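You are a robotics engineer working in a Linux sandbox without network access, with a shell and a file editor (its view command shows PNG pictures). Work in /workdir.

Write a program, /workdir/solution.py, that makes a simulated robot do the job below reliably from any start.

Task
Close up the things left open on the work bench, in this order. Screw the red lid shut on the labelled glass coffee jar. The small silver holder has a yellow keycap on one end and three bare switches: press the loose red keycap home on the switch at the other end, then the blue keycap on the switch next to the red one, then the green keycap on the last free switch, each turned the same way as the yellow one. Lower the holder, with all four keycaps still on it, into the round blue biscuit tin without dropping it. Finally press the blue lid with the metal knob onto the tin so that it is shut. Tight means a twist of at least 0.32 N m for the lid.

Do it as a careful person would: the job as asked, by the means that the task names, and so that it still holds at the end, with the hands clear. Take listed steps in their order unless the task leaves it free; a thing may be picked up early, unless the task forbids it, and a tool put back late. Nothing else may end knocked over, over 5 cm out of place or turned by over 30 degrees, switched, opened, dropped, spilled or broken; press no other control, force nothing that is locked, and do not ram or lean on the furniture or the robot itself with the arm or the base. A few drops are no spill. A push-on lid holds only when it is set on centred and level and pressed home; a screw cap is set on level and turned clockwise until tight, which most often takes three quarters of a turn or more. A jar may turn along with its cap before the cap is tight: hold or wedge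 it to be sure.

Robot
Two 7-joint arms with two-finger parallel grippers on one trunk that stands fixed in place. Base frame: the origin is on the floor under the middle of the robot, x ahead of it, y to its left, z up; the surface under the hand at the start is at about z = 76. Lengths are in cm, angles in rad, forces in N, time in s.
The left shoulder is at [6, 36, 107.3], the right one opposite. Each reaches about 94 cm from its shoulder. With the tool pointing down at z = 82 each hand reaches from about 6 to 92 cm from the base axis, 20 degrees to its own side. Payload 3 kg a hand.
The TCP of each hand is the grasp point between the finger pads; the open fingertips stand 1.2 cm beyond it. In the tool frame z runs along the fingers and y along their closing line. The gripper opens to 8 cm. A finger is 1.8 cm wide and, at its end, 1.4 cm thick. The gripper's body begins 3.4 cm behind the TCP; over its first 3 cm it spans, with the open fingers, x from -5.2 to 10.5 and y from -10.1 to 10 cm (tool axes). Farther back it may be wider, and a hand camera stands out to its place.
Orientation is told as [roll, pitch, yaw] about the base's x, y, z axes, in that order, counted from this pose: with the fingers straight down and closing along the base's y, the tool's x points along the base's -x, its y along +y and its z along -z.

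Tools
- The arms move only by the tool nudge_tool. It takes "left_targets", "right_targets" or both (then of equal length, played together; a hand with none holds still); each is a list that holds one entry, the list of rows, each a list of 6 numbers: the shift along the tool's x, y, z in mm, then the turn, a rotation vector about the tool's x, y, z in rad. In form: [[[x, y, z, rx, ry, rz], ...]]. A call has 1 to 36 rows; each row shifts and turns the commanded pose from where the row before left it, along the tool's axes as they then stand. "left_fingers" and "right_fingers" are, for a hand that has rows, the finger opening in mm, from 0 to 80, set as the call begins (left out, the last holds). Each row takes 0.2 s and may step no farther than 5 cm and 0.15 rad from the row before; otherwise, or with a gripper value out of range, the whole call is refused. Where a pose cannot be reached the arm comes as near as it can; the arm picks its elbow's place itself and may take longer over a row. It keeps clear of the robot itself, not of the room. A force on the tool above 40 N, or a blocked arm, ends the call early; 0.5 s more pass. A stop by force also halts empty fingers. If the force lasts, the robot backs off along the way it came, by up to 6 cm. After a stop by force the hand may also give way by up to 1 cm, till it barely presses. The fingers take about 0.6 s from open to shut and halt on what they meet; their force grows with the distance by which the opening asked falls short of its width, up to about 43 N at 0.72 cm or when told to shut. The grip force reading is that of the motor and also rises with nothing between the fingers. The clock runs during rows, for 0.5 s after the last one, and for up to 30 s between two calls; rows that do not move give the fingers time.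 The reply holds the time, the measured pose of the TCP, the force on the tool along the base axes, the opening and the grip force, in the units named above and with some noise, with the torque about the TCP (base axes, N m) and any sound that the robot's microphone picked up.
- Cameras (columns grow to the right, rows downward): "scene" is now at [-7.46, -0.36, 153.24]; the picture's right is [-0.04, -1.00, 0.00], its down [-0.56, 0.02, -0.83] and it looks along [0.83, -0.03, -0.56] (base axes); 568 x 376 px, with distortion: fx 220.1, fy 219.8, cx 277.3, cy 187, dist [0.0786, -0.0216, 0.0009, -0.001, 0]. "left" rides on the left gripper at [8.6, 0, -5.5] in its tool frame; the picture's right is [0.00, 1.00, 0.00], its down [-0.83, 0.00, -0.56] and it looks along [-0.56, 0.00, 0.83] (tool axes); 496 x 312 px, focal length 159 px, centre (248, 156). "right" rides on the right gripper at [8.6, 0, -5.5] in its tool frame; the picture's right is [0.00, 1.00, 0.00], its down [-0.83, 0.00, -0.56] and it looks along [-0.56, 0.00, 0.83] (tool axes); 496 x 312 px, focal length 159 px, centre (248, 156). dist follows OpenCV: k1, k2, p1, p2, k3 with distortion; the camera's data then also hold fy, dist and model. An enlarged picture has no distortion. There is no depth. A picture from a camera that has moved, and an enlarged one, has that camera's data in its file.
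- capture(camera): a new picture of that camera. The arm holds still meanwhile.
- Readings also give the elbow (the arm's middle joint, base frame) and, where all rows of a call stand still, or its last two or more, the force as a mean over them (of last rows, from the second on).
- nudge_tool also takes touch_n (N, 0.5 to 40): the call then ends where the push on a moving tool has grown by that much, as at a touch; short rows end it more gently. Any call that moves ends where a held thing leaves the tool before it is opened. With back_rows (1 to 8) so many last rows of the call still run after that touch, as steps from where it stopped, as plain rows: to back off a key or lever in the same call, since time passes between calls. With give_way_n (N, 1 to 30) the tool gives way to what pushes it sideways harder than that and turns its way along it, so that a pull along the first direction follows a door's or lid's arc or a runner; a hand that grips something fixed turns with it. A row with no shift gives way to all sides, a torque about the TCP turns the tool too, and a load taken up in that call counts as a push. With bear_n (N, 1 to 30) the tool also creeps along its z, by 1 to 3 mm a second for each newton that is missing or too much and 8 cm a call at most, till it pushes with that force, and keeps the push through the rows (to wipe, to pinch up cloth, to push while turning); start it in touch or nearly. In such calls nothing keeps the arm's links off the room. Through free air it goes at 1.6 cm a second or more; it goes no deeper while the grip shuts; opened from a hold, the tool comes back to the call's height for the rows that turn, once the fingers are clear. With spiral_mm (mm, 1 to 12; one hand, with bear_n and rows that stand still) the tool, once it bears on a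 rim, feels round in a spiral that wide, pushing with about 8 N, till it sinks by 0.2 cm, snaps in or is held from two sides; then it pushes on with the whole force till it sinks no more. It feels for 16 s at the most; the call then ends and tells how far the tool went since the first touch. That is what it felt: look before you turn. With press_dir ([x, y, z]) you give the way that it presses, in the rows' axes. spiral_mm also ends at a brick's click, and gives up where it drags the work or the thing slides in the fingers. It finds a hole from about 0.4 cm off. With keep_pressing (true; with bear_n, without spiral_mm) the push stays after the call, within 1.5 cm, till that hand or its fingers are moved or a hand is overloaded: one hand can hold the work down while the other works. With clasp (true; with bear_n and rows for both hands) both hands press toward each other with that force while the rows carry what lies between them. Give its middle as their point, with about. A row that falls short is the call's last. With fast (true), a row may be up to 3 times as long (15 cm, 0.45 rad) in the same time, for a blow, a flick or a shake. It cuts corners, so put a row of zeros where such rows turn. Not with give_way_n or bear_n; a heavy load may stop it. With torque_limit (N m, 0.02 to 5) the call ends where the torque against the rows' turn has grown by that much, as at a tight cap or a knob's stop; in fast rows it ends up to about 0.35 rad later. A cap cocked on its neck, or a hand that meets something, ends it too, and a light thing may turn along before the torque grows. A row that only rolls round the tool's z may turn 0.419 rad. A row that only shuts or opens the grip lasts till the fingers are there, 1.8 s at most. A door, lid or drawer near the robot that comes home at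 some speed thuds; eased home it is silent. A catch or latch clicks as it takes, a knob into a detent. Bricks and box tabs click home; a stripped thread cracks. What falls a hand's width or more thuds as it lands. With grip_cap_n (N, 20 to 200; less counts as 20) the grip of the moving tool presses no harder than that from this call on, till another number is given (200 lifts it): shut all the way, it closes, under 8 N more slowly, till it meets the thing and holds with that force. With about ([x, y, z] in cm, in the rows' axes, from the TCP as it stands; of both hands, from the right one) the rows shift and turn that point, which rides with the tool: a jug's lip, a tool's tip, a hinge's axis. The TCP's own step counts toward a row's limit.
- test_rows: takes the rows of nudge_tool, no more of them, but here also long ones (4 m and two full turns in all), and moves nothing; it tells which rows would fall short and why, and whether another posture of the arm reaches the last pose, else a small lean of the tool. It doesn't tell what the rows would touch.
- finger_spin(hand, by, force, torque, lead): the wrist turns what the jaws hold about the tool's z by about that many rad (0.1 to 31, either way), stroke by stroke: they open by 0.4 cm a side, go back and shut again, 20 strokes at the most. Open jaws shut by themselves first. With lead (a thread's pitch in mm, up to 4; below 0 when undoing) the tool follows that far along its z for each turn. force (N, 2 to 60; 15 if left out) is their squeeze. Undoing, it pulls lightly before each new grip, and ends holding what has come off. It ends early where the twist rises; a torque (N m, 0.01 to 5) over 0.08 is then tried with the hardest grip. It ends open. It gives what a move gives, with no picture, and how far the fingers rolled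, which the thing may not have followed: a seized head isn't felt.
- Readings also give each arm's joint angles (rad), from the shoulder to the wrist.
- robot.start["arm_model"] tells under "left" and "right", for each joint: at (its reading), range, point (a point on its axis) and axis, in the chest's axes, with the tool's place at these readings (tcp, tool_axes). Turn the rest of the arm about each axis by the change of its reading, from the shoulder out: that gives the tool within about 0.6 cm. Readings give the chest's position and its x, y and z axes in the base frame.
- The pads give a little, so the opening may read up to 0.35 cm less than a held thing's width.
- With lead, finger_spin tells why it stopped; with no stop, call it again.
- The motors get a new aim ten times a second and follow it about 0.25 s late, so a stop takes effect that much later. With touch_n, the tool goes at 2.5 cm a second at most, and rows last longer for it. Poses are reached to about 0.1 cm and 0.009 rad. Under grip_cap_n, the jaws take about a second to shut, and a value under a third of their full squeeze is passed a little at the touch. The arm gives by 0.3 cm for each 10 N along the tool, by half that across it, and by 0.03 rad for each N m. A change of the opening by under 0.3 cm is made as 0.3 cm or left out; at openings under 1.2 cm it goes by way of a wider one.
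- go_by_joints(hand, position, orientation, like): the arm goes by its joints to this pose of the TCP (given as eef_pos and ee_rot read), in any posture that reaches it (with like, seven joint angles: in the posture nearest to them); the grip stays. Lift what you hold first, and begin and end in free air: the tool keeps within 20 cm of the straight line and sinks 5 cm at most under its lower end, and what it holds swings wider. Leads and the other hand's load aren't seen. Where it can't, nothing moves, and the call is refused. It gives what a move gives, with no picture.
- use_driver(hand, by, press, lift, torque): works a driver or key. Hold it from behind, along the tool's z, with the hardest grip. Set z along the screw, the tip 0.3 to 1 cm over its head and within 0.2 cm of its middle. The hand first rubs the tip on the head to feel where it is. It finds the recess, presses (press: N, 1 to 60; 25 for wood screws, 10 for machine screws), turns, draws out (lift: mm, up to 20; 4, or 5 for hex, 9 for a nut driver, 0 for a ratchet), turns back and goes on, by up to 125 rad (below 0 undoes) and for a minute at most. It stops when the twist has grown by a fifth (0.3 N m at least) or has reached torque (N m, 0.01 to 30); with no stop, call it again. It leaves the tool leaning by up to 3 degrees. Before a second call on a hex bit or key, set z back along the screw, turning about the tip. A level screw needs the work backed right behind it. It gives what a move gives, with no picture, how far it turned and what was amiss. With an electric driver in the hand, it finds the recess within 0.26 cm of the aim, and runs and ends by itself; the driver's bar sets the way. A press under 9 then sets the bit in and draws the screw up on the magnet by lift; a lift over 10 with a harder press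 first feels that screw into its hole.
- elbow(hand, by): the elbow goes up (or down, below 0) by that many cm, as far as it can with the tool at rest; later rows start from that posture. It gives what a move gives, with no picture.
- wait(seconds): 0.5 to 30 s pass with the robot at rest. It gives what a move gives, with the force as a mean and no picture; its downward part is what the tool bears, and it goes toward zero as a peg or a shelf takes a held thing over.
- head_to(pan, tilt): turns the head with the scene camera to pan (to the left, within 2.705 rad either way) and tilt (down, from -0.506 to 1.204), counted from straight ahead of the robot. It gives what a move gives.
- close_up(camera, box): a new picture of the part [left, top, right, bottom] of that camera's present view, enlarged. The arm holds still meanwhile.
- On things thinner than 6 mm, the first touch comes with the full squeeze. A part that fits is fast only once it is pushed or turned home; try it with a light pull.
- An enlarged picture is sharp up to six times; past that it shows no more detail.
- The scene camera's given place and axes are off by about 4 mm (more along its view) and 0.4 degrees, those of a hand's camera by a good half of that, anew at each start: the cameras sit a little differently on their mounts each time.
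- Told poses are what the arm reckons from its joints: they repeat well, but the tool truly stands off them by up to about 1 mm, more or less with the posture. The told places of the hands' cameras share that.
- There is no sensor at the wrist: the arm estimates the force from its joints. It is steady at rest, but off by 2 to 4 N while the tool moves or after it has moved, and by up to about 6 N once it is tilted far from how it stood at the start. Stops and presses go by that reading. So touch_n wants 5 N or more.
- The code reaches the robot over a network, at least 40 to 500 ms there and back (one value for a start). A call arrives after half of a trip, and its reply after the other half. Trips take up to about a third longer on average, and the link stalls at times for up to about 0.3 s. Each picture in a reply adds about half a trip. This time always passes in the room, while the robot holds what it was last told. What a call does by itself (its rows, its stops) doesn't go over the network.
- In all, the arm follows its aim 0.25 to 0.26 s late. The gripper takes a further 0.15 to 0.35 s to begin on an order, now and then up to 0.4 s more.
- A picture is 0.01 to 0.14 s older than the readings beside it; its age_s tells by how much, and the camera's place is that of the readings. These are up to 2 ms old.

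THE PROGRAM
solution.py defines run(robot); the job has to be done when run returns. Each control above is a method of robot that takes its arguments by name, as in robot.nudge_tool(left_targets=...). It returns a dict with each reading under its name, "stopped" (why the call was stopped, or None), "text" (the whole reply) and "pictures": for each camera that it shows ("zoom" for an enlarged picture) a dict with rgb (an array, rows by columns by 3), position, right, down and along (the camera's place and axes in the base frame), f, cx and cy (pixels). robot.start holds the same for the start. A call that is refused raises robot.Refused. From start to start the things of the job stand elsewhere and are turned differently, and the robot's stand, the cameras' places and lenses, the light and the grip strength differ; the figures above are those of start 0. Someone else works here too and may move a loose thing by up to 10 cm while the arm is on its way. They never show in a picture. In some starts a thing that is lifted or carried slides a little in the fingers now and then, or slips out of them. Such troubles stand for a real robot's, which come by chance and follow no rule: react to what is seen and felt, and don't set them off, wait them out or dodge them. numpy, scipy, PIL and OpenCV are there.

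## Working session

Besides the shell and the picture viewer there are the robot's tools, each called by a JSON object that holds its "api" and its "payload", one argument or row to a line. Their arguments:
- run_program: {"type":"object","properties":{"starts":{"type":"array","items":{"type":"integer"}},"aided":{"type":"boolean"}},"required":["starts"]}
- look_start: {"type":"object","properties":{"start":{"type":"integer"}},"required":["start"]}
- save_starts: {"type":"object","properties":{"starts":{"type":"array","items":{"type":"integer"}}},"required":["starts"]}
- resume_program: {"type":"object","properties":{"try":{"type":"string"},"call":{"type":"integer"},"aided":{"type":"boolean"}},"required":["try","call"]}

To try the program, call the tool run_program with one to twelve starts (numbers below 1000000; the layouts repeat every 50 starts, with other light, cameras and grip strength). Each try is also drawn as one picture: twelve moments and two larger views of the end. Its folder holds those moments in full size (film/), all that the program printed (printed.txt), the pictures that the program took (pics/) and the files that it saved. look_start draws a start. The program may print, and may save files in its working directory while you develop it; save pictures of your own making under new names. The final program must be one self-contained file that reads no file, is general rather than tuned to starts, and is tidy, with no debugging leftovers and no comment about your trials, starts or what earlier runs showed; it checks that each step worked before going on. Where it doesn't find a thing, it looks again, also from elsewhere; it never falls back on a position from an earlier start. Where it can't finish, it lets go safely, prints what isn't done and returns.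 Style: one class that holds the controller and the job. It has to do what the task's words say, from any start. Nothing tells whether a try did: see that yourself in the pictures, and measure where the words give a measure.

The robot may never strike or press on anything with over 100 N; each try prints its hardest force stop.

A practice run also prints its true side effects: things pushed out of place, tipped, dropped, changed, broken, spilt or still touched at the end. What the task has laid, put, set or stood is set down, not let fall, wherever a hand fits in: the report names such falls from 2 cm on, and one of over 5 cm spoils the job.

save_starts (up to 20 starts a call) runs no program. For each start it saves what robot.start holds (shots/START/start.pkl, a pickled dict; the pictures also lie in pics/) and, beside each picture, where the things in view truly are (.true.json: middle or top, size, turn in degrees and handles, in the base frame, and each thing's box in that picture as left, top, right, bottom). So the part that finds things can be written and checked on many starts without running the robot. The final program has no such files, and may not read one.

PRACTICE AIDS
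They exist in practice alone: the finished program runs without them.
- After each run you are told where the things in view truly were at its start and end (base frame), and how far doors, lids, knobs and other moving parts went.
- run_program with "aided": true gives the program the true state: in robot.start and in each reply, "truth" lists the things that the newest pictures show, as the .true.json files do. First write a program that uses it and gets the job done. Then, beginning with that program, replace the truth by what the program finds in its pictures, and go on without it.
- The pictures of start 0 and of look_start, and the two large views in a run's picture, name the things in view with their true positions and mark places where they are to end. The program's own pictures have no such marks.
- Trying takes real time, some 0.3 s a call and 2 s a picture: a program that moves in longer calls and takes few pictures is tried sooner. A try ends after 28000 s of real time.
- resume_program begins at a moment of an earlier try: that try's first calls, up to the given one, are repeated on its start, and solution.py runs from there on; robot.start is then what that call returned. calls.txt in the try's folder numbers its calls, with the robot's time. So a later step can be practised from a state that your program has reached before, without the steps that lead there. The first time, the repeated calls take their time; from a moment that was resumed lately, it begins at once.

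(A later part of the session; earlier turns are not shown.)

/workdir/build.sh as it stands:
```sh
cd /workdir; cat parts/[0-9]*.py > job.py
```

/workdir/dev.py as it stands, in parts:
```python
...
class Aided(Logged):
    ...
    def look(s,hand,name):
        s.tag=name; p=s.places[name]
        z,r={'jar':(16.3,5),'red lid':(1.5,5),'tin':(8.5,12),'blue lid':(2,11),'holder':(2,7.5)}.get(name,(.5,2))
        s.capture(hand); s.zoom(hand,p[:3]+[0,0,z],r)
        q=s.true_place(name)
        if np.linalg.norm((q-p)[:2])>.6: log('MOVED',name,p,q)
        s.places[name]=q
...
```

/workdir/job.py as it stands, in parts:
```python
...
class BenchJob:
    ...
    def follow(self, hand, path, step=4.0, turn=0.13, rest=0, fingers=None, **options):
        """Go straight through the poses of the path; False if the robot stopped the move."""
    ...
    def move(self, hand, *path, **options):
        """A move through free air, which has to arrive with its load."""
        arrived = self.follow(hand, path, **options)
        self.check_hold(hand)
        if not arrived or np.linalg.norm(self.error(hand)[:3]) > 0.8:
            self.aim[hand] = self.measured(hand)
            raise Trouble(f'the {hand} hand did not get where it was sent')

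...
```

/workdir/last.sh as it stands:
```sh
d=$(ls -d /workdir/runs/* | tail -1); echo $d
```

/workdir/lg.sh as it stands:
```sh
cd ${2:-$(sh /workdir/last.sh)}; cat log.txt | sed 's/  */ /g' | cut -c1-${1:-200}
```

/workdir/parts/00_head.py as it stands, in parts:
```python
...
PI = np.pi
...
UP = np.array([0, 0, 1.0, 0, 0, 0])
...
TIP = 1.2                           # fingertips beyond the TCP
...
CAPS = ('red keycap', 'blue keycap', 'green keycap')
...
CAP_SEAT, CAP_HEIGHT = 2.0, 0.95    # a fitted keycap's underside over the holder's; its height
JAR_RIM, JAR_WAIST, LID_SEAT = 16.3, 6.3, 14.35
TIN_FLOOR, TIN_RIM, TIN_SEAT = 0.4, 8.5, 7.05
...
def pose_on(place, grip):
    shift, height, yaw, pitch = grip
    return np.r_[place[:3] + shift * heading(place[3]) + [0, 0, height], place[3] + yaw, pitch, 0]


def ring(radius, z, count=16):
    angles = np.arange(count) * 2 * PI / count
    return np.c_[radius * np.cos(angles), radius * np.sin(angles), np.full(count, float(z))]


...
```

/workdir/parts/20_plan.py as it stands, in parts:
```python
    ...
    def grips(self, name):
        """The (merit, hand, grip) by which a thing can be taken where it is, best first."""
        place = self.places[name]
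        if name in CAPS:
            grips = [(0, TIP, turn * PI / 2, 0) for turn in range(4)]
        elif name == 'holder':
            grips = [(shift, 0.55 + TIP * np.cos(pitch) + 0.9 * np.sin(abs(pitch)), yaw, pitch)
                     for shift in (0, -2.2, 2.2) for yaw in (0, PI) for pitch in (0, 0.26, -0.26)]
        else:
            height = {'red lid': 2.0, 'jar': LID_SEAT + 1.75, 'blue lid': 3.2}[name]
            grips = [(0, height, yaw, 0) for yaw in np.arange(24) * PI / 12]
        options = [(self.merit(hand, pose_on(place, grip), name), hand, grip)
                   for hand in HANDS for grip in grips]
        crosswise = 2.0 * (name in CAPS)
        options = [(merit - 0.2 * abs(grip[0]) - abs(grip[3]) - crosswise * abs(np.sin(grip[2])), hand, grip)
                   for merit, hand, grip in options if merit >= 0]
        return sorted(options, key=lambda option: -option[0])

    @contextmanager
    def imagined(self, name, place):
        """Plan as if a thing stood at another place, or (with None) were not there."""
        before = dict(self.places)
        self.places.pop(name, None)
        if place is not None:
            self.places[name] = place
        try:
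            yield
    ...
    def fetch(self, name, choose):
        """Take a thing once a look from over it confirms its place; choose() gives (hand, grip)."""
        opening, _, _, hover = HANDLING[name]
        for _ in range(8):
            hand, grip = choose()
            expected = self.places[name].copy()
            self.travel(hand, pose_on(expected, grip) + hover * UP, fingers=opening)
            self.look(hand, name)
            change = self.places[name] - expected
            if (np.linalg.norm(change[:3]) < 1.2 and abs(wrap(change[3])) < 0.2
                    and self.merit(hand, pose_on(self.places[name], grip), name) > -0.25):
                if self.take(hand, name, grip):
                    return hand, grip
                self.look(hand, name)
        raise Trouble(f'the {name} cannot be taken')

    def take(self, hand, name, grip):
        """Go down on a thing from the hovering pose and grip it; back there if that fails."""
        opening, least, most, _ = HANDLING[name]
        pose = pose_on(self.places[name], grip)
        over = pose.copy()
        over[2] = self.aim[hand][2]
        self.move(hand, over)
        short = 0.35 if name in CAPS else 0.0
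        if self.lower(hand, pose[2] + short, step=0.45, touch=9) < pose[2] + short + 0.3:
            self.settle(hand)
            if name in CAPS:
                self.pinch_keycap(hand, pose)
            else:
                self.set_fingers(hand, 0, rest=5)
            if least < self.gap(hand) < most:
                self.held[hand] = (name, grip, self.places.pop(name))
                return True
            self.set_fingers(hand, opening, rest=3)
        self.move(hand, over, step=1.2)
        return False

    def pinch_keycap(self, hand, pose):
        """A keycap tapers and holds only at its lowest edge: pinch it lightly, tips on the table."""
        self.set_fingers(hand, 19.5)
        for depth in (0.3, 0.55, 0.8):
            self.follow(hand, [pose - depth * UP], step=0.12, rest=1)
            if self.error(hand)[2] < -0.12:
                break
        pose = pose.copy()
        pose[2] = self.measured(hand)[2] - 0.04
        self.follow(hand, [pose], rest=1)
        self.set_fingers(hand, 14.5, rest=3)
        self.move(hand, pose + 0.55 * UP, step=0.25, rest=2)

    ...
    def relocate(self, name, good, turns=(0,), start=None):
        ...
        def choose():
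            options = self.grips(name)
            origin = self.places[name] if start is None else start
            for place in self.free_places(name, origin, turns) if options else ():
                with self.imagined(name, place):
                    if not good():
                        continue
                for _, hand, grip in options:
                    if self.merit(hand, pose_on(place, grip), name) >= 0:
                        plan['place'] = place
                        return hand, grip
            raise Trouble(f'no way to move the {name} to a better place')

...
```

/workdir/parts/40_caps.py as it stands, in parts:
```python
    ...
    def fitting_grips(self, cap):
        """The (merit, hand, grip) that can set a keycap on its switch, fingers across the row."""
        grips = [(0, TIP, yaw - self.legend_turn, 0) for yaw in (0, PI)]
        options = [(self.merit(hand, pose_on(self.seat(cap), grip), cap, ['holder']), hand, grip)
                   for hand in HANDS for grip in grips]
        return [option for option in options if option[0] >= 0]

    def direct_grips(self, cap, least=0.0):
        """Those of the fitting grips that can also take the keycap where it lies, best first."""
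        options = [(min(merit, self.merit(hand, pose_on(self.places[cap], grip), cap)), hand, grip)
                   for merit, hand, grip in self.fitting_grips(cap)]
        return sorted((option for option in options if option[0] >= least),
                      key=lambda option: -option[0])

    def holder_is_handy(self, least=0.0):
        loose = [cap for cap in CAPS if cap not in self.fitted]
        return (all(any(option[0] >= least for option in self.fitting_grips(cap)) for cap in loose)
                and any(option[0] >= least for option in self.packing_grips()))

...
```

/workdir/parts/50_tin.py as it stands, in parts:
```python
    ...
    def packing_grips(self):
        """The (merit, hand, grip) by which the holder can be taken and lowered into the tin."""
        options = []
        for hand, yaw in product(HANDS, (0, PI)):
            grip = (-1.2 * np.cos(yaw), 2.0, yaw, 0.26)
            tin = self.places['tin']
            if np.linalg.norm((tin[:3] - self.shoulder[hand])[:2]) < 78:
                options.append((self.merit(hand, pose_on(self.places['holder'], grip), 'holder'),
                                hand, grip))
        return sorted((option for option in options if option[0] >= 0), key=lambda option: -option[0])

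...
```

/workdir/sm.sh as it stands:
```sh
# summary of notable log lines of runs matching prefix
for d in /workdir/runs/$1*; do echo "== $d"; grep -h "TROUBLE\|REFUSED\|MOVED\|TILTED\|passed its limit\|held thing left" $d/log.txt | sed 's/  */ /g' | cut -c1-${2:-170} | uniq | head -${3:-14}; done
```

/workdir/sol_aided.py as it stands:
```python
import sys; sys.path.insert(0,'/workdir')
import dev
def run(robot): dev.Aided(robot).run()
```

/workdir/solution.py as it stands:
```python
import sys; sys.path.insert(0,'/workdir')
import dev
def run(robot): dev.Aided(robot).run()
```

{"api": "run_program", "payload": {
  "starts": [4],
  "aided": true
}}

```text
start 4: the program ran to its end; ended at 471 s after 243 calls; force stops 0; side effects: none; picture: runs/029_start4/film.png
truly, at the start (base frame, cm): coffee jar middle [53.6, 48.9, 84.1], turned 24.0 degrees; keycap holder middle [71.9, 6.4, 77.0], turned -166.0 degrees; biscuit tin middle [70.0, -17.0, 80.2], turned -90.0 degrees; blue keycap middle [61.0, 20.0, 76.5], turned 0.0 degrees; lid middle [49.0, 24.0, 77.3], turned -90.0 degrees; test button middle [75.0, 36.2, 78.1], slid to -0.0 (shut 0.0, open 0.2); red keycap middle [69.0, 20.0, 76.5], turned 0.0 degrees; cell tester middle [75.0, 34.0, 77.8], turned -90.0 degrees; charger switch middle [77.0, 46.6, 78.9], turned to 10.0 degrees (shut 10.0, open -10.0); microfibre cloth middle [95.9, 37.4, 127.0], its own corners [[82.4, 54.3, 122.8], [82.9, 22.1, 122.3], [111.2, 21.2, 127.4], [111.4, 53.5, 127.3]], 94% lying open; yellow keycap middle [68.1, 5.4, 78.5], turned -166.0 degrees; lid middle [50.5, -6.0, 77.7], turned -90.0 degrees; green keycap middle [69.0, 0.0, 76.5], turned 0.0 degrees; cell charger middle [82.0, 50.0, 78.1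], turned -90.0 degrees; rechargeable cell middle [91.2, 33.9, 76.9], turned 7.0 degrees; rechargeable cell middle [91.6, 31.0, 76.9], turned 7.0 degrees
truly, at the end (base frame, cm): coffee jar middle [53.6, 48.9, 84.1], turned 24.0 degrees; keycap holder middle [71.9, 6.4, 77.0], turned -166.0 degrees; biscuit tin middle [70.0, -17.0, 80.2], turned -90.0 degrees; blue keycap middle [62.0, 19.2, 76.5], turned 23.0 degrees; red keycap middle [69.0, 20.0, 76.5], turned 0.0 degrees; lid middle [49.0, 24.0, 77.3], turned -90.0 degrees; yellow keycap middle [68.1, 5.4, 78.5], turned -166.0 degrees; cell tester middle [75.0, 34.0, 77.8], turned -90.0 degrees; green keycap middle [69.0, 0.0, 76.5], turned 0.0 degrees; cross screwdriver middle [45.0, -55.0, 77.5], turned -90.0 degrees; spare blue thumb stick middle [57.2, -48.9, 81.1], turned to 0.0 degrees (shut 0.0, open 22.0); lid middle [50.5, -6.0, 77.7], turned -90.0 degrees; spare orange thumb stick middle [57.2, -54.6, 81.1], turned to 0.0 degrees (shut 0.0, open 22.0); game controller middle [55.9, -52.0, 78.2], turned -90.0 degrees; rechargeable cell middle [91.6, 31.0, 76.9], turned 7.0 degrees; rechargeable cell middle [91.2, 33.9, 76.9], turned 7.0 degrees
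truly, parts that move: test button slides from 0 (shut) to 2 (open) mm: -0 at the start, -0 to -0 on the way, -0 at the end; charger switch turns from 10 (shut) to -10 (open) degrees: 10 at the start, 10 to 10 on the way, 10 at the end; spare blue thumb stick turns from 0 (shut) to 22 (open) degrees: 0 at the start, 0 to 0 on the way, 0 at the end; spare direction pad slides from 0 (shut) to 2 (open) mm: -0 at the start, -0 to -0 on the way, -0 at the end; spare orange thumb stick turns from 0 (shut) to 22 (open) degrees: 0 at the start, 0 to 0 on the way, 0 at the end; spare back bumper slides from 0 (shut) to 1 (open) mm: -0 at the start, -0 to -0 on the way, -0 at the end; spare next bumper slides from 0 (shut) to 1 (open) mm: -0 at the start, -0 to -0 on the way, -0 at the end; kitchen scale tare button slides from 0 (shut) to 2 (open) mm: -0 at the start, -0 to -0 on the way, -0 at the end
```

```bash
cd /workdir && cat runs/029*/lab.txt | sort -k2,2 | cut -c1-150; cp sol_aided.py solution.py
```

```text
b 0.20 g1.64/8 t8 z0.6|dyaw0|g1.64/8 t8 z0.6
b 0.20 g1.65/8 t1 z0.5|dyaw0|g1.65/8 t1 z0.5
b 0.20 g1.65/8 t10 z0.5|dyaw1|g1.65/9 t10 z0.5
b 0.20 g1.65/8 t9 z0.4|dyaw-1|g1.65/8 t9 z0.4
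b 0.30 g1.64/8 t7 z0.6|dyaw0|g1.64/9 t7 z0.6
b 0.30 g1.64/8 t7 z0.7|dyaw0|g1.64/8 t7 z0.7
b 0.30 g1.66/8 t7 z0.5|dyaw0|g1.66/8 t7 z0.5
b 0.30 g1.69/10 t20 z0.4|dyaw0|g1.69/10 t19 z0.4
b 0.40 g1.64/8 t6 z0.6|dyaw0|g1.64/7 t6 z0.6
b 0.40 g1.64/8 t7 z0.5|dyaw0|g1.64/8 t7 z0.5
b 0.40 g1.65/8 t4 z0.6|dyaw0|g1.65/8 t4 z0.6
b 0.40 g1.66/8 t1 z0.7|dyaw1|g1.65/8 t1 z0.7
b 0.50 LOST|dyaw-0|LOST
b 0.50 g1.65/9 t9 z0.5|dyaw1|g1.65/8 t9 z0.5
b 0.60 LOST|dyaw-0|LOST
b 0.60 g1.61/6 t9 z0.8|dyaw1|g1.61/6 t9 z0.9
trouble the left hand did not get where it was sent
trouble the left hand did not get where it was sent
trouble the left hand did not get where it was sent
trouble the left hand did not get where it was sent
```

```bash
cd /workdir && python - <<'E'
def sub(f,a,b,n=1):
    s=open(f).read(); assert a in s,(f,a); open(f,'w').write(s.replace(a,b,n))
sub('parts/00_head.py','''def ring(radius''','''def squared(name, grip):
    """The grip that results: a keycap turns square to the fingers as they shut."""
    shift, height, yaw, pitch = grip
    return shift, height, round(2 * yaw / PI) * PI / 2 if name in CAPS else yaw, pitch


def ring(radius''')
sub('parts/00_head.py',"JAR_RIM, JAR_WAIST","SKEWS = (0, 0.18, -0.18, 0.35, -0.35)   # how far off square the fingers may meet a keycap\nJAR_RIM, JAR_WAIST")
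sub('parts/20_plan.py',"grips = [(0, TIP, turn * PI / 2, 0) for turn in range(4)]","grips = [(0, TIP, turn * PI / 2 + skew, 0) for turn in range(4) for skew in SKEWS]")
s=open('parts/20_plan.py').read()
a=s.index("        options = [(self.merit(hand, pose_on(place, grip), name), hand, grip)"); b=s.index("    @contextmanager")
s=s[:a]+'''        options = [(self.merit(hand, pose_on(place, grip), name), hand, grip)
                   for hand in HANDS for grip in grips]
        return self.ranked(name, options)

    @staticmethod
    def ranked(name, options, least=0.0):
        """The workable (merit, hand, grip), best first; plain grips count for more."""
        def rank(option):
            merit, _, (shift, _, yaw, pitch) = option
            askew = 1.5 * abs(np.sin(yaw)) + 0.5 * abs(np.sin(2 * yaw)) if name in CAPS else 0
            return 0.2 * abs(shift) + abs(pitch) + askew - merit

        return sorted((option for option in options if option[0] >= least), key=rank)

'''+s[b:]
s=s.replace("                    return hand, grip\n                self.look(hand, name)","                    return hand, squared(name, grip)\n                self.look(hand, name)")
s=s.replace("self.held[hand] = (name, grip, self.places.pop(name))","self.held[hand] = (name, squared(name, grip), self.places.pop(name))")
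s=s.replace("if self.merit(hand, pose_on(place, grip), name) >= 0:\n                        plan","if self.merit(hand, pose_on(place, squared(name, grip)), name) >= 0:\n                        plan")
s=s.replace("self.move(hand, pose + 0.55 * UP, step=0.25, rest=2)","self.follow(hand, [pose + 0.55 * UP], step=0.25, rest=2)")
open('parts/20_plan.py','w').write(s)
s=open('parts/40_caps.py').read()
a=s.index("        options = [(min(merit, self.merit("); b=s.index("    def holder_is_handy")
s=s[:a]+'''        grips = [(merit, hand, (0, TIP, grip[2] + skew, 0))
                 for merit, hand, grip in self.fitting_grips(cap) for skew in SKEWS]
        options = [(min(merit, self.merit(hand, pose_on(self.places[cap], grip), cap)), hand, grip)
                   for merit, hand, grip in grips]
        return self.ranked(cap, options, least)

'''+s[b:]
open('parts/40_caps.py','w').write(s)
sub('parts/50_tin.py',"return sorted((option for option in options if option[0] >= 0), key=lambda option: -option[0])","return self.ranked('holder', options)")
E
sh build.sh; python -c "import dev"
```

```text
(no output)
```

{"api": "run_program", "payload": {
  "starts": [2,5,6,9,10,11],
  "aided": true
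}}

```text
start 2: the program ran to its end; ended at 430 s after 232 calls; force stops 0; side effects: none; picture: runs/030_start2/film.png
truly, at the start (base frame, cm): coffee jar middle [55.0, 48.7, 84.1], turned 70.0 degrees; keycap holder middle [67.5, 8.6, 77.0], turned -169.0 degrees; biscuit tin middle [70.0, -17.0, 80.2], turned -90.0 degrees; lid middle [49.0, 24.0, 77.3], turned -90.0 degrees; blue keycap middle [61.0, 20.0, 76.5], turned 0.0 degrees; red keycap middle [69.0, 20.0, 76.5], turned 0.0 degrees; test button middle [75.0, 36.2, 78.1], slid to -0.0 (shut 0.0, open 0.2); lid middle [50.5, -6.0, 77.7], turned -90.0 degrees; cell tester middle [75.0, 34.0, 77.8], turned -90.0 degrees; yellow keycap middle [63.7, 7.9, 78.5], turned -169.0 degrees; notebook middle [98.8, -19.1, 127.6], turned -93.0 degrees; charger switch middle [77.0, 46.6, 78.9], turned to 10.0 degrees (shut 10.0, open -10.0); spare direction pad middle [58.1, -47.1, 80.3], slid to -0.0 (shut 0.0, open 0.2); green keycap middle [69.0, 0.0, 76.5], turned 0.0 degrees; spare blue thumb stick middle [57.2, -48.9, 81.1], turned to 0.0 degrees (shut 0.0, open 22.0)
truly, at the end (base frame, cm): coffee jar middle [55.2, 48.7, 84.1], turned 36.0 degrees; keycap holder middle [69.4, -13.1, 77.4], turned 0.0 degrees; biscuit tin middle [70.1, -17.5, 80.2], turned -90.0 degrees; lid middle [55.2, 48.7, 91.3], turned 77.0 degrees; cross screwdriver middle [45.0, -55.0, 77.5], turned -90.0 degrees; game controller middle [55.9, -52.0, 78.2], turned -90.0 degrees
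truly, parts that move: test button slides from 0 (shut) to 2 (open) mm: -0 at the start, -0 to -0 on the way, -0 at the end; charger switch turns from 10 (shut) to -10 (open) degrees: 10 at the start, 10 to 10 on the way, 10 at the end; spare direction pad slides from 0 (shut) to 2 (open) mm: -0 at the start, -0 to -0 on the way, -0 at the end; spare blue thumb stick turns from 0 (shut) to 22 (open) degrees: 0 at the start, 0 to 0 on the way, 0 at the end; spare orange thumb stick turns from 0 (shut) to 22 (open) degrees: 0 at the start, 0 to 0 on the way, 0 at the end; kitchen scale tare button slides from 0 (shut) to 2 (open) mm: -0 at the start, -0 to -0 on the way, -0 at the end; spare back bumper slides from 0 (shut) to 1 (open) mm: -0 at the start, -0 to -0 on the way, -0 at the end; spare next bumper slides from 0 (shut) to 1 (open) mm: -0 at the start, -0 to -0 on the way, -0 at the end

start 5: the program ran to its end; ended at 619 s after 325 calls; force stops 0; side effects: coffee jar was pushed out of place; picture: runs/030_start5/film.png
truly, at the start (base frame, cm): coffee jar middle [55.4, 28.8, 84.1], turned 157.0 degrees; keycap holder middle [63.9, 9.9, 77.0], turned 173.0 degrees; biscuit tin middle [65.0, -17.0, 80.2], turned -90.0 degrees; lid middle [44.0, 24.0, 77.3], turned -90.0 degrees; blue keycap middle [56.0, 20.0, 76.5], turned 0.0 degrees; red keycap middle [64.0, 20.0, 76.5], turned 0.0 degrees; yellow keycap middle [60.0, 10.4, 78.5], turned 173.0 degrees; test button middle [70.0, 36.2, 78.1], slid to -0.0 (shut 0.0, open 0.2); cell tester middle [70.0, 34.0, 77.8], turned -90.0 degrees; lid middle [45.5, -6.0, 77.7], turned -90.0 degrees; green keycap middle [64.0, 0.0, 76.5], turned 0.0 degrees; controller dock middle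 [84.0, -26.0, 78.1], turned -90.0 degrees; spare direction pad middle [53.1, -47.1, 80.3], slid to -0.0 (shut 0.0, open 0.2); charger switch middle [72.0, 46.6, 78.9], turned to 10.0 degrees (shut 10.0, open -10.0); spare back bumper middle [55.5, -48.0, 79.8], slid to -0.0 (shut 0.0, open 0.1); notebook middle [93.8, -19.1, 127.6], turned -93.0 degrees
truly, at the end (base frame, cm): coffee jar middle [58.5, 33.4, 84.1], turned 127.0 degrees; keycap holder middle [64.0, 9.8, 77.0], turned 172.0 degrees; biscuit tin middle [65.0, -16.8, 80.2], turned -91.0 degrees; lid middle [58.5, 33.4, 91.4], turned 63.0 degrees; spare blue thumb stick middle [52.2, -48.9, 81.1], turned to 0.0 degrees (shut 0.0, open 22.0); spare orange thumb stick middle [52.2, -54.6, 81.1], turned to 0.0 degrees (shut 0.0, open 22.0); cross screwdriver middle [40.0, -55.0, 77.5], turned -90.0 degrees; game controller middle [50.9, -52.0, 78.2], turned -90.0 degrees; kitchen scale tare button middle [63.4, -52.5, 77.9], slid to -0.0 (shut 0.0, open 0.2)
truly, parts that move: test button slides from 0 (shut) to 2 (open) mm: -0 at the start, -0 to -0 on the way, -0 at the end; spare direction pad slides from 0 (shut) to 2 (open) mm: -0 at the start, -0 to -0 on the way, -0 at the end; charger switch turns from 10 (shut) to -10 (open) degrees: 10 at the start, 10 to 10 on the way, 10 at the end; spare back bumper slides from 0 (shut) to 1 (open) mm: -0 at the start, -0 to -0 on the way, -0 at the end; spare blue thumb stick turns from 0 (shut) to 22 (open) degrees: 0 at the start, 0 to 0 on the way, 0 at the end; spare orange thumb stick turns from 0 (shut) to 22 (open) degrees: 0 at the start, 0 to 0 on the way, 0 at the end; spare brake trigger slides from 0 (shut) to 4 (open) mm: -0 at the start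, -0 to -0 on the way, -0 at the end; spare next bumper slides from 0 (shut) to 1 (open) mm: -0 at the start, -0 to -0 on the way, -0 at the end
trouble: the holder did not get down to the floor of the tin
trouble: the holder did not get down to the floor of the tin
trouble: the holder did not get down to the floor of the tin
trouble: the holder did not get down to the floor of the tin
not done: lowering the holder into the tin
not done: shutting the tin
not done: standing the jar back

start 6: the program ran to its end; ended at 388 s after 225 calls; force stops 0; side effects: none; picture: runs/030_start6/film.png
truly, at the start (base frame, cm): coffee jar middle [48.4, 26.8, 84.1], turned 121.0 degrees; keycap holder middle [72.1, -1.0, 77.0], turned 27.0 degrees; biscuit tin middle [70.0, -27.0, 80.2], turned -90.0 degrees; lid middle [50.5, -16.0, 77.7], turned -90.0 degrees; green keycap middle [69.0, -10.0, 76.5], turned 0.0 degrees; lid middle [49.0, 14.0, 77.3], turned -90.0 degrees; microfibre cloth middle [95.9, 27.4, 127.0], its own corners [[82.4, 44.3, 122.8], [82.9, 12.1, 122.3], [111.2, 11.1, 127.4], [111.4, 43.5, 127.3]], 94% lying open; blue keycap middle [61.0, 10.0, 76.5], turned 0.0 degrees; red keycap middle [69.0, 10.0, 76.5], turned 0.0 degrees; cell tester middle [75.0, 24.0, 77.8], turned -90.0 degrees; yellow keycap middle [75.6, 0.7, 78.5], turned 27.0 degrees; charger switch middle [77.0, 36.6, 78.9], turned to 10.0 degrees (shut 10.0, open -10.0)
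truly, at the end (base frame, cm): coffee jar middle [48.4, 26.9, 84.1], turned 90.0 degrees; keycap holder middle [68.7, -30.7, 77.4], turned -29.0 degrees; biscuit tin middle [70.4, -26.6, 80.2], turned -90.0 degrees; lid middle [48.4, 26.9, 91.3], turned 9.0 degrees; cross screwdriver middle [45.0, -65.0, 77.5], turned -90.0 degrees; game controller middle [55.9, -62.0, 78.2], turned -90.0 degrees; red keycap middle [65.3, -28.8, 78.9], turned -29.0 degrees; lid middle [70.4, -26.6, 84.8], turned -90.0 degrees; blue keycap middle [67.6, -30.1, 78.9], turned -29.0 degrees
truly, parts that move: charger switch turns from 10 (shut) to -10 (open) degrees: 10 at the start, 10 to 10 on the way, 10 at the end; spare blue thumb stick turns from 0 (shut) to 22 (open) degrees: 0 at the start, 0 to 0 on the way, 0 at the end; spare direction pad slides from 0 (shut) to 2 (open) mm: -0 at the start, -0 to -0 on the way, -0 at the end; spare orange thumb stick turns from 0 (shut) to 22 (open) degrees: 0 at the start, 0 to 0 on the way, 0 at the end; test button slides from 0 (shut) to 2 (open) mm: -0 at the start, -0 to -0 on the way, -0 at the end; tester bay spring slides from 0 (shut) to 3 (open) mm: -0 at the start, -0 to -0 on the way, -0 at the end; spare back bumper slides from 0 (shut) to 1 (open) mm: -0 at the start, -0 to -0 on the way, -0 at the end; spare brake trigger slides from 0 (shut) to 4 (open) mm: -0 at the start, -0 to -0 on the way, -0 at the end

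start 9: the program ran to its end; ended at 417 s after 281 calls; force stops 0; side effects: none; picture: runs/030_start9/film.png
truly, at the start (base frame, cm): coffee jar middle [63.4, 38.5, 84.1], turned 48.0 degrees; keycap holder middle [69.1, 3.8, 77.0], turned 20.0 degrees; biscuit tin middle [70.0, -27.0, 80.2], turned -90.0 degrees; lid middle [49.0, 14.0, 77.3], turned -90.0 degrees; blue keycap middle [61.0, 10.0, 76.5], turned 0.0 degrees; red keycap middle [69.0, 10.0, 76.5], turned 0.0 degrees; lid middle [50.5, -16.0, 77.7], turned -90.0 degrees; cell tester middle [75.0, 24.0, 77.8], turned -90.0 degrees; yellow keycap middle [72.8, 5.1, 78.5], turned 20.0 degrees; charger switch middle [77.0, 36.6, 78.9], turned to 10.0 degrees (shut 10.0, open -10.0); green keycap middle [69.0, -10.0, 76.5], turned 0.0 degrees
truly, at the end (base frame, cm): coffee jar middle [63.4, 38.5, 84.1], turned 15.0 degrees; keycap holder middle [68.5, -31.0, 77.4], turned -26.0 degrees; biscuit tin middle [70.4, -26.6, 80.2], turned -90.0 degrees; lid middle [63.4, 38.5, 91.3], turned 67.0 degrees; cross screwdriver middle [45.0, -65.0, 77.5], turned -90.0 degrees; game controller middle [55.9, -62.0, 78.2], turned -90.0 degrees; red keycap middle [65.0, -29.3, 78.9], turned -25.0 degrees; blue keycap middle [67.3, -30.4, 78.9], turned -23.0 degrees; lid middle [70.4, -26.6, 84.8], turned -90.0 degrees; green keycap middle [69.7, -31.6, 78.9], turned -26.0 degrees
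truly, parts that move: charger switch turns from 10 (shut) to -10 (open) degrees: 10 at the start, 10 to 10 on the way, 10 at the end; spare blue thumb stick turns from 0 (shut) to 22 (open) degrees: 0 at the start, 0 to 0 on the way, 0 at the end; spare direction pad slides from 0 (shut) to 2 (open) mm: -0 at the start, -0 to -0 on the way, -0 at the end; spare back bumper slides from 0 (shut) to 1 (open) mm: -0 at the start, -0 to -0 on the way, -0 at the end; spare orange thumb stick turns from 0 (shut) to 22 (open) degrees: 0 at the start, 0 to 0 on the way, 0 at the end; test button slides from 0 (shut) to 2 (open) mm: -0 at the start, -0 to -0 on the way, -0 at the end; tester bay spring slides from 0 (shut) to 3 (open) mm: -0 at the start, -0 to -0 on the way, -0 at the end; spare brake trigger slides from 0 (shut) to 4 (open) mm: -0 at the start, -0 to -0 on the way, -0 at the end

start 10: the program ran to its end; ended at 275 s after 172 calls; force stops 0; side effects: none; picture: runs/030_start10/film.png
truly, at the start (base frame, cm): coffee jar middle [56.2, 50.8, 84.1], turned 13.0 degrees; keycap holder middle [78.6, 6.4, 77.0], turned -8.0 degrees; biscuit tin middle [75.0, -17.0, 80.2], turned -90.0 degrees; lid middle [55.5, -6.0, 77.7], turned -90.0 degrees; lid middle [54.0, 24.0, 77.3], turned -90.0 degrees; blue keycap middle [66.0, 20.0, 76.5], turned 0.0 degrees; spare direction pad middle [63.1, -47.1, 80.3], slid to -0.0 (shut 0.0, open 0.2); cell tester middle [80.0, 34.0, 77.8], turned -90.0 degrees; microfibre cloth middle [100.9, 37.4, 127.0], its own corners [[87.4, 54.3, 122.8], [87.9, 22.1, 122.3], [116.2, 21.2, 127.4], [116.4, 53.5, 127.3]], 94% lying open; spare blue thumb stick middle [62.2, -48.9, 81.1], turned to 0.0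 degrees (shut 0.0, open 22.0); red keycap middle [74.0, 20.0, 76.5], turned 0.0 degrees; charger switch middle [82.0, 46.6, 78.9], turned to 10.0 degrees (shut 10.0, open -10.0)
truly, at the end (base frame, cm): coffee jar middle [56.2, 50.9, 84.1], turned -19.0 degrees; keycap holder middle [74.1, 6.3, 77.0], turned 22.0 degrees; biscuit tin middle [75.0, -17.0, 80.2], turned -90.0 degrees; lid middle [56.2, 50.9, 91.3], turned 82.0 degrees; cross screwdriver middle [50.0, -55.0, 77.5], turned -90.0 degrees; spare orange thumb stick middle [62.2, -54.6, 81.1], turned to 0.0 degrees (shut 0.0, open 22.0); game controller middle [60.9, -52.0, 78.2], turned -90.0 degrees
truly, parts that move: spare direction pad slides from 0 (shut) to 2 (open) mm: -0 at the start, -0 to -0 on the way, -0 at the end; spare blue thumb stick turns from 0 (shut) to 22 (open) degrees: 0 at the start, 0 to 0 on the way, 0 at the end; charger switch turns from 10 (shut) to -10 (open) degrees: 10 at the start, 10 to 10 on the way, 10 at the end; spare orange thumb stick turns from 0 (shut) to 22 (open) degrees: 0 at the start, 0 to 0 on the way, 0 at the end; kitchen scale tare button slides from 0 (shut) to 2 (open) mm: -0 at the start, -0 to -0 on the way, -0 at the end; test button slides from 0 (shut) to 2 (open) mm: -0 at the start, -0 to -0 on the way, -0 at the end; left dock contact slides from 0 (shut) to 2 (open) mm: -0 at the start, -0 to -0 on the way, -0 at the end
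trouble: the green keycap slipped
trouble: no way to move the green keycap to a better place
trouble: no way to move the green keycap to a better place
trouble: no way to move the green keycap to a better place
not done: fitting the green keycap
not done: lowering the holder into the tin
not done: shutting the tin
not done: standing the jar back

start 11: the program ran to its end; ended at 398 s after 252 calls; force stops 0; side effects: keycap green tipped; picture: runs/030_start11/film.png
truly, at the start (base frame, cm): coffee jar middle [78.0, 17.3, 84.1], turned 147.0 degrees; keycap holder middle [75.4, 0.4, 77.0], turned -12.0 degrees; biscuit tin middle [70.0, -22.0, 80.2], turned -90.0 degrees; lid middle [49.0, 19.0, 77.3], turned -90.0 degrees; blue keycap middle [61.0, 15.0, 76.5], turned 0.0 degrees; red keycap middle [69.0, 15.0, 76.5], turned 0.0 degrees; cell tester middle [75.0, 29.0, 77.8], turned -90.0 degrees; lid middle [50.5, -11.0, 77.7], turned -90.0 degrees; charger switch middle [77.0, 41.6, 78.9], turned to 10.0 degrees (shut 10.0, open -10.0)
truly, at the end (base frame, cm): coffee jar middle [77.9, 19.0, 84.1], turned 111.0 degrees; keycap holder middle [74.0, 1.9, 77.0], turned -12.0 degrees; biscuit tin middle [70.0, -22.0, 80.2], turned -90.0 degrees; lid middle [77.9, 19.0, 91.3], turned 47.0 degrees; green keycap middle [75.4, 1.5, 78.7], turned -13.0 degrees; yellow keycap middle [77.8, 1.1, 78.5], turned -12.0 degrees; blue keycap middle [72.7, 2.2, 78.5], turned -13.0 degrees; red keycap middle [70.2, 2.8, 78.5], turned -12.0 degrees; black memory module middle [100.0, 1.7, 78.4], turned -90.0 degrees; white memory module middle [100.0, -1.1, 78.4], turned -90.0 degrees; ramekin middle [94.0, -15.5, 78.3], turned -90.0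 degrees; spare mainboard middle [100.0, 6.0, 77.6], turned -90.0 degrees; antistatic mat middle [100.7, 6.5, 76.1], turned -90.0 degrees; cell tester middle [75.0, 29.0, 77.8], turned -90.0 degrees; lid middle [50.5, -11.0, 77.7], turned -90.0 degrees; cross screwdriver middle [45.0, -60.0, 77.5], turned -90.0 degrees
truly, parts that move: charger switch turns from 10 (shut) to -10 (open) degrees: 10 at the start, 10 to 10 on the way, 10 at the end; spare blue thumb stick turns from 0 (shut) to 22 (open) degrees: 0 at the start, 0 to 0 on the way, 0 at the end; spare direction pad slides from 0 (shut) to 2 (open) mm: -0 at the start, -0 to -0 on the way, -0 at the end; spare orange thumb stick turns from 0 (shut) to 22 (open) degrees: 0 at the start, 0 to 0 on the way, 0 at the end; test button slides from 0 (shut) to 2 (open) mm: -0 at the start, -0 to -0 on the way, -0 at the end; tester bay spring slides from 0 (shut) to 3 (open) mm: -0 at the start, -0 to -0 on the way, -0 at the end; spare back bumper slides from 0 (shut) to 1 (open) mm: -0 at the start, -0 to -0 on the way, -0 at the end; spare next bumper slides from 0 (shut) to 1 (open) mm: -0 at the start, -0 to -0 on the way, -0 at the end
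trouble: the green keycap slipped
trouble: the green keycap does not snap on
trouble: no clear way for the left hand
trouble: no clear way for the left hand
trouble: no clear way for the left hand
trouble: no clear way for the left hand
not done: fitting the green keycap
not done: lowering the holder into the tin
not done: shutting the tin
not done: standing the jar back
```

```bash
cd /workdir && sh sm.sh 030
```

```text
== /workdir/runs/030_start10
160 265.1 l travel<set_down<relocate [73.44 2.11 81.2 -1.42 -0. -0. ] F [-0.2, -0.2, -0.2] Tz 0.13 g 1.44 6.0 ([73.5, 2.0, 79.8], 10) ['stopped in row 5 (left hand): the 
TROUBLE the green keycap slipped
TROUBLE no way to move the green keycap to a better place
== /workdir/runs/030_start11
210 336.0 l travel<hover_over_switch<fit_keycap [70.2 -3.8 80.79 -2.38 0. 0. ] F [-0.8, 1.0, -2.1] Tz -0.1 g 1.4 0.1 ([66.3, -0.2, 76.8], 101) ['stopped in row 6 (left ha
TROUBLE the green keycap slipped
TILTED green keycap {'name': 'green keycap', 'centre': [66.3, -0.2, 76.8], 'size': [1.7, 1.7, 1.0], 'yaw': 63.0, 'tilt': 101, 'foot_top_z': [75.8, 77.7]}
TROUBLE the green keycap does not snap on
TROUBLE no clear way for the left hand
== /workdir/runs/030_start2
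REFUSED go_by_joints it found no way there; nothing moved
== /workdir/runs/030_start5
TROUBLE the holder did not get down to the floor of the tin
== /workdir/runs/030_start6
== /workdir/runs/030_start9
```

```bash
cd /workdir && sh lg.sh 200 runs/030_start5 | grep -v "capture\|close_up\|settle" | grep -m1 -B9 "TROUBLE"; sh lg.sh 200 runs/030_start10 | grep -v "capture\|close_up\|settle" | grep -m1 -B9 "TROUBLE";  sh lg.sh 200 runs/030_start11 | grep -v "capture\|close_up\|settle" | grep -m1 -B18 "TROUBLE"
```

```text
205 351.7 r lower<take<fetch [65.02 9.68 77.97 3.02 0.26 0. ] F [0.8, 1.6, 0.4] Tz -0.1 g 5.8 0.1 
208 355.6 r set_fingers<take<fetch [65.14 9.66 77.99 3.02 0.26 0. ] F [0.0, 0.6, 1.9] Tz -0.05 g 4.18 35.7 
209 357.4 r raise_elbow<travel<pack_holder [65.1 9.61 77.99 3.02 0.26 0. ] F [0.6, 1.6, 0.0] Tz -0.05 g 4.18 35.8 ([63.9, 9.7, 77.0], 0) ['right hand out of reach, approached as far as the arm can: ro
210 365.2 r travel<pack_holder<_run_code [ 63.14 -12.49 88.6 0.14 0.26 0. ] F [-0.1, 1.3, -2.8] Tz 0.19 g 4.18 35.7 ([64.4, -12.3, 87.6], 0) 
211 367.3 r travel<pack_holder<_run_code [ 62.66 -17.64 88.59 -0.52 0.26 0. ] F [-0.1, 2.6, -1.9] Tz -0.05 g 4.18 36.5 ([63.7, -18.3, 87.6], 0) 
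214 369.6 r pack_holder<_run_code<_run_module_as_main [ 62.65 -17.59 88.54 -0.52 0.26 -0.38] F [-1.0, 2.0, -2.4] Tz 0.04 g 4.18 36.6 ([63.5, -18.6, 87.6], 22) 
218 378.2 r pack_holder<_run_code<_run_module_as_main [ 61.77 -18.7 81.36 -0.52 0.25 -0.39] F [-2.3, 0.5, -3.2] Tz 0.1 g 4.18 35.8 ([62.6, -19.7, 80.4], 22) ['stopped in row 27 (right hand): the force
219 380.5 r pack_holder<_run_code<_run_module_as_main [ 62.66 -17.54 88.64 -0.53 0.27 -0.39] F [-0.3, 0.8, -3.9] Tz 0.04 g 4.18 35.5 ([63.5, -18.5, 87.7], 22) 
220 381.7 r pack_holder<_run_code<_run_module_as_main [ 62.64 -17.54 88.69 -0.53 0.27 -0. ] F [-1.0, 0.4, -2.3] Tz 0.01 g 4.18 36.2 ([63.7, -18.2, 87.7], 0) 
TROUBLE the holder did not get down to the floor of the tin
149 251.5 l travel<fetch<relocate [74.03 -0.01 81.75 -1.39 0. -0. ] F [-0.7, -0.6, 0.7] Tz 0.01 g 2.8 0.1 
152 252.5 l take<fetch<relocate [74.02 0. 81.72 -1.39 0. -0. ] F [-0.7, -0.7, 0.5] Tz 0.01 g 2.8 0.1 
153 255.1 l lower<take<fetch [73.94 -0.02 77.55 -1.39 0. -0. ] F [0.6, -0.7, 1.0] Tz -0.15 g 2.8 0.1 
155 257.1 l set_fingers<pinch_keycap<take [74.04 0.05 77.58 -1.39 0. -0. ] F [-0.6, -0.6, 0.5] Tz -0.12 g 2.0 0.1 
156 259.1 l pinch_keycap<take<fetch [74.05 0.05 77.15 -1.39 0. -0. ] F [-3.1, 2.6, 6.1] Tz -0.08 g 2.02 1.0 
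157 260.1 l pinch_keycap<take<fetch [74. 0.04 77.15 -1.39 0. -0. ] F [0.2, 2.0, 3.1] Tz -0.03 g 1.99 0.0 
158 261.8 l set_fingers<pinch_keycap<take [74.01 0.01 77.17 -1.39 0. 0. ] F [-0.7, 1.6, 3.3] Tz -0.05 g 1.63 12.8 
159 263.4 l pinch_keycap<take<fetch [74. 0.01 77.67 -1.39 0. 0. ] F [0.7, -0.5, -0.5] Tz -0.06 g 1.61 11.5 
160 265.1 l travel<set_down<relocate [73.44 2.11 81.2 -1.42 -0. -0. ] F [-0.2, -0.2, -0.2] Tz 0.13 g 1.44 6.0 ([73.5, 2.0, 79.8], 10) ['stopped in row 5 (left hand): the held thing left the tool; the 
TROUBLE the green keycap slipped
187 298.1 r pinch_keycap<take<fetch [68.99 -4.95 77.2 -1.22 -0. 0. ] F [-0.7, 0.2, 3.1] Tz 0.01 g 1.99 0.0 
188 299.7 r set_fingers<pinch_keycap<take [68.93 -4.93 77.21 -1.22 -0. 0. ] F [0.4, 0.5, 2.5] Tz 0.0 g 1.62 11.4 
189 301.4 r pinch_keycap<take<fetch [68.98 -4.95 77.64 -1.22 0. 0. ] F [0.2, 1.4, -2.3] Tz -0.01 g 1.62 11.5 
190 303.4 r travel<set_down<relocate [68.94 -4.97 77.61 -0.78 -0. 0. ] F [-0.6, 1.2, 0.8] Tz 0.08 g 1.62 10.8 ([69.1, -5.0, 77.0], 9) 
191 304.8 r lower<set_down<relocate [68.97 -5. 77.22 -0.78 -0. 0. ] F [-2.6, 1.0, 4.0] Tz 0.27 g 1.62 11.0 ([69.1, -5.1, 76.6], 9) 
192 306.7 r set_fingers<let_go<set_down [68.97 -5.01 77.22 -0.78 -0. 0. ] F [-1.4, 1.3, 0.8] Tz 0.22 g 2.83 0.0 
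193 307.9 r let_go<set_down<relocate [68.94 -4.98 80.53 -0.78 -0. 0. ] F [0.4, 2.6, -1.3] Tz 0.14 g 2.83 0.0 
196 309.5 r raise_elbow<travel<park [68.95 -4.95 80.54 -0.78 -0. 0. ] F [0.0, 0.8, -0.1] Tz 0.14 g 2.83 0.1 ['right hand out of reach, approached as far as the arm can: row 1']
197 315.1 r travel<park<travel [ 38.06 -43.97 107.89 -0. -0. 0. ] F [-1.3, 0.5, 0.0] Tz 0.18 g 2.83 0.1 
198 321.5 l travel<fetch<fit_keycap [69.16 -5.07 81.67 -2.18 0. -0. ] F [-1.4, -0.4, -1.2] Tz -0.15 g 2.8 0.1 
201 322.7 l take<fetch<fit_keycap [69.15 -5.06 81.65 -2.18 0. -0. ] F [-1.5, -0.5, -1.1] Tz -0.16 g 2.8 0.1 
202 325.3 l lower<take<fetch [69.15 -5.01 77.49 -2.18 0. -0. ] F [-0.7, 0.3, -0.5] Tz 0.04 g 2.8 0.2 
205 328.3 l set_fingers<pinch_keycap<take [69.13 -4.99 77.56 -2.17 0. 0. ] F [0.0, -0.3, -1.4] Tz -0.11 g 1.99 0.0 
206 330.3 l pinch_keycap<take<fetch [69.2 -5.05 77.22 -2.17 0. 0. ] F [-1.5, 0.9, 5.9] Tz -0.09 g 2.02 1.2 
207 331.4 l pinch_keycap<take<fetch [69.16 -4.99 77.23 -2.17 0. 0. ] F [-0.8, -0.6, 1.6] Tz -0.21 g 1.99 0.0 
208 332.8 l set_fingers<pinch_keycap<take [69.17 -5.01 77.27 -2.17 0. 0. ] F [-0.7, -0.3, 3.3] Tz -0.19 g 1.65 10.3 
209 334.4 l pinch_keycap<take<fetch [69.08 -4.97 77.72 -2.17 0. 0. ] F [-1.5, -0.4, -0.4] Tz -0.15 g 1.65 9.7 
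210 336.0 l travel<hover_over_switch<fit_keycap [70.2 -3.8 80.79 -2.38 0. 0. ] F [-0.8, 1.0, -2.1] Tz -0.1 g 1.4 0.1 ([66.3, -0.2, 76.8], 101) ['stopped in row 6 (left hand): the held thing left the t
TROUBLE the green keycap slipped
```

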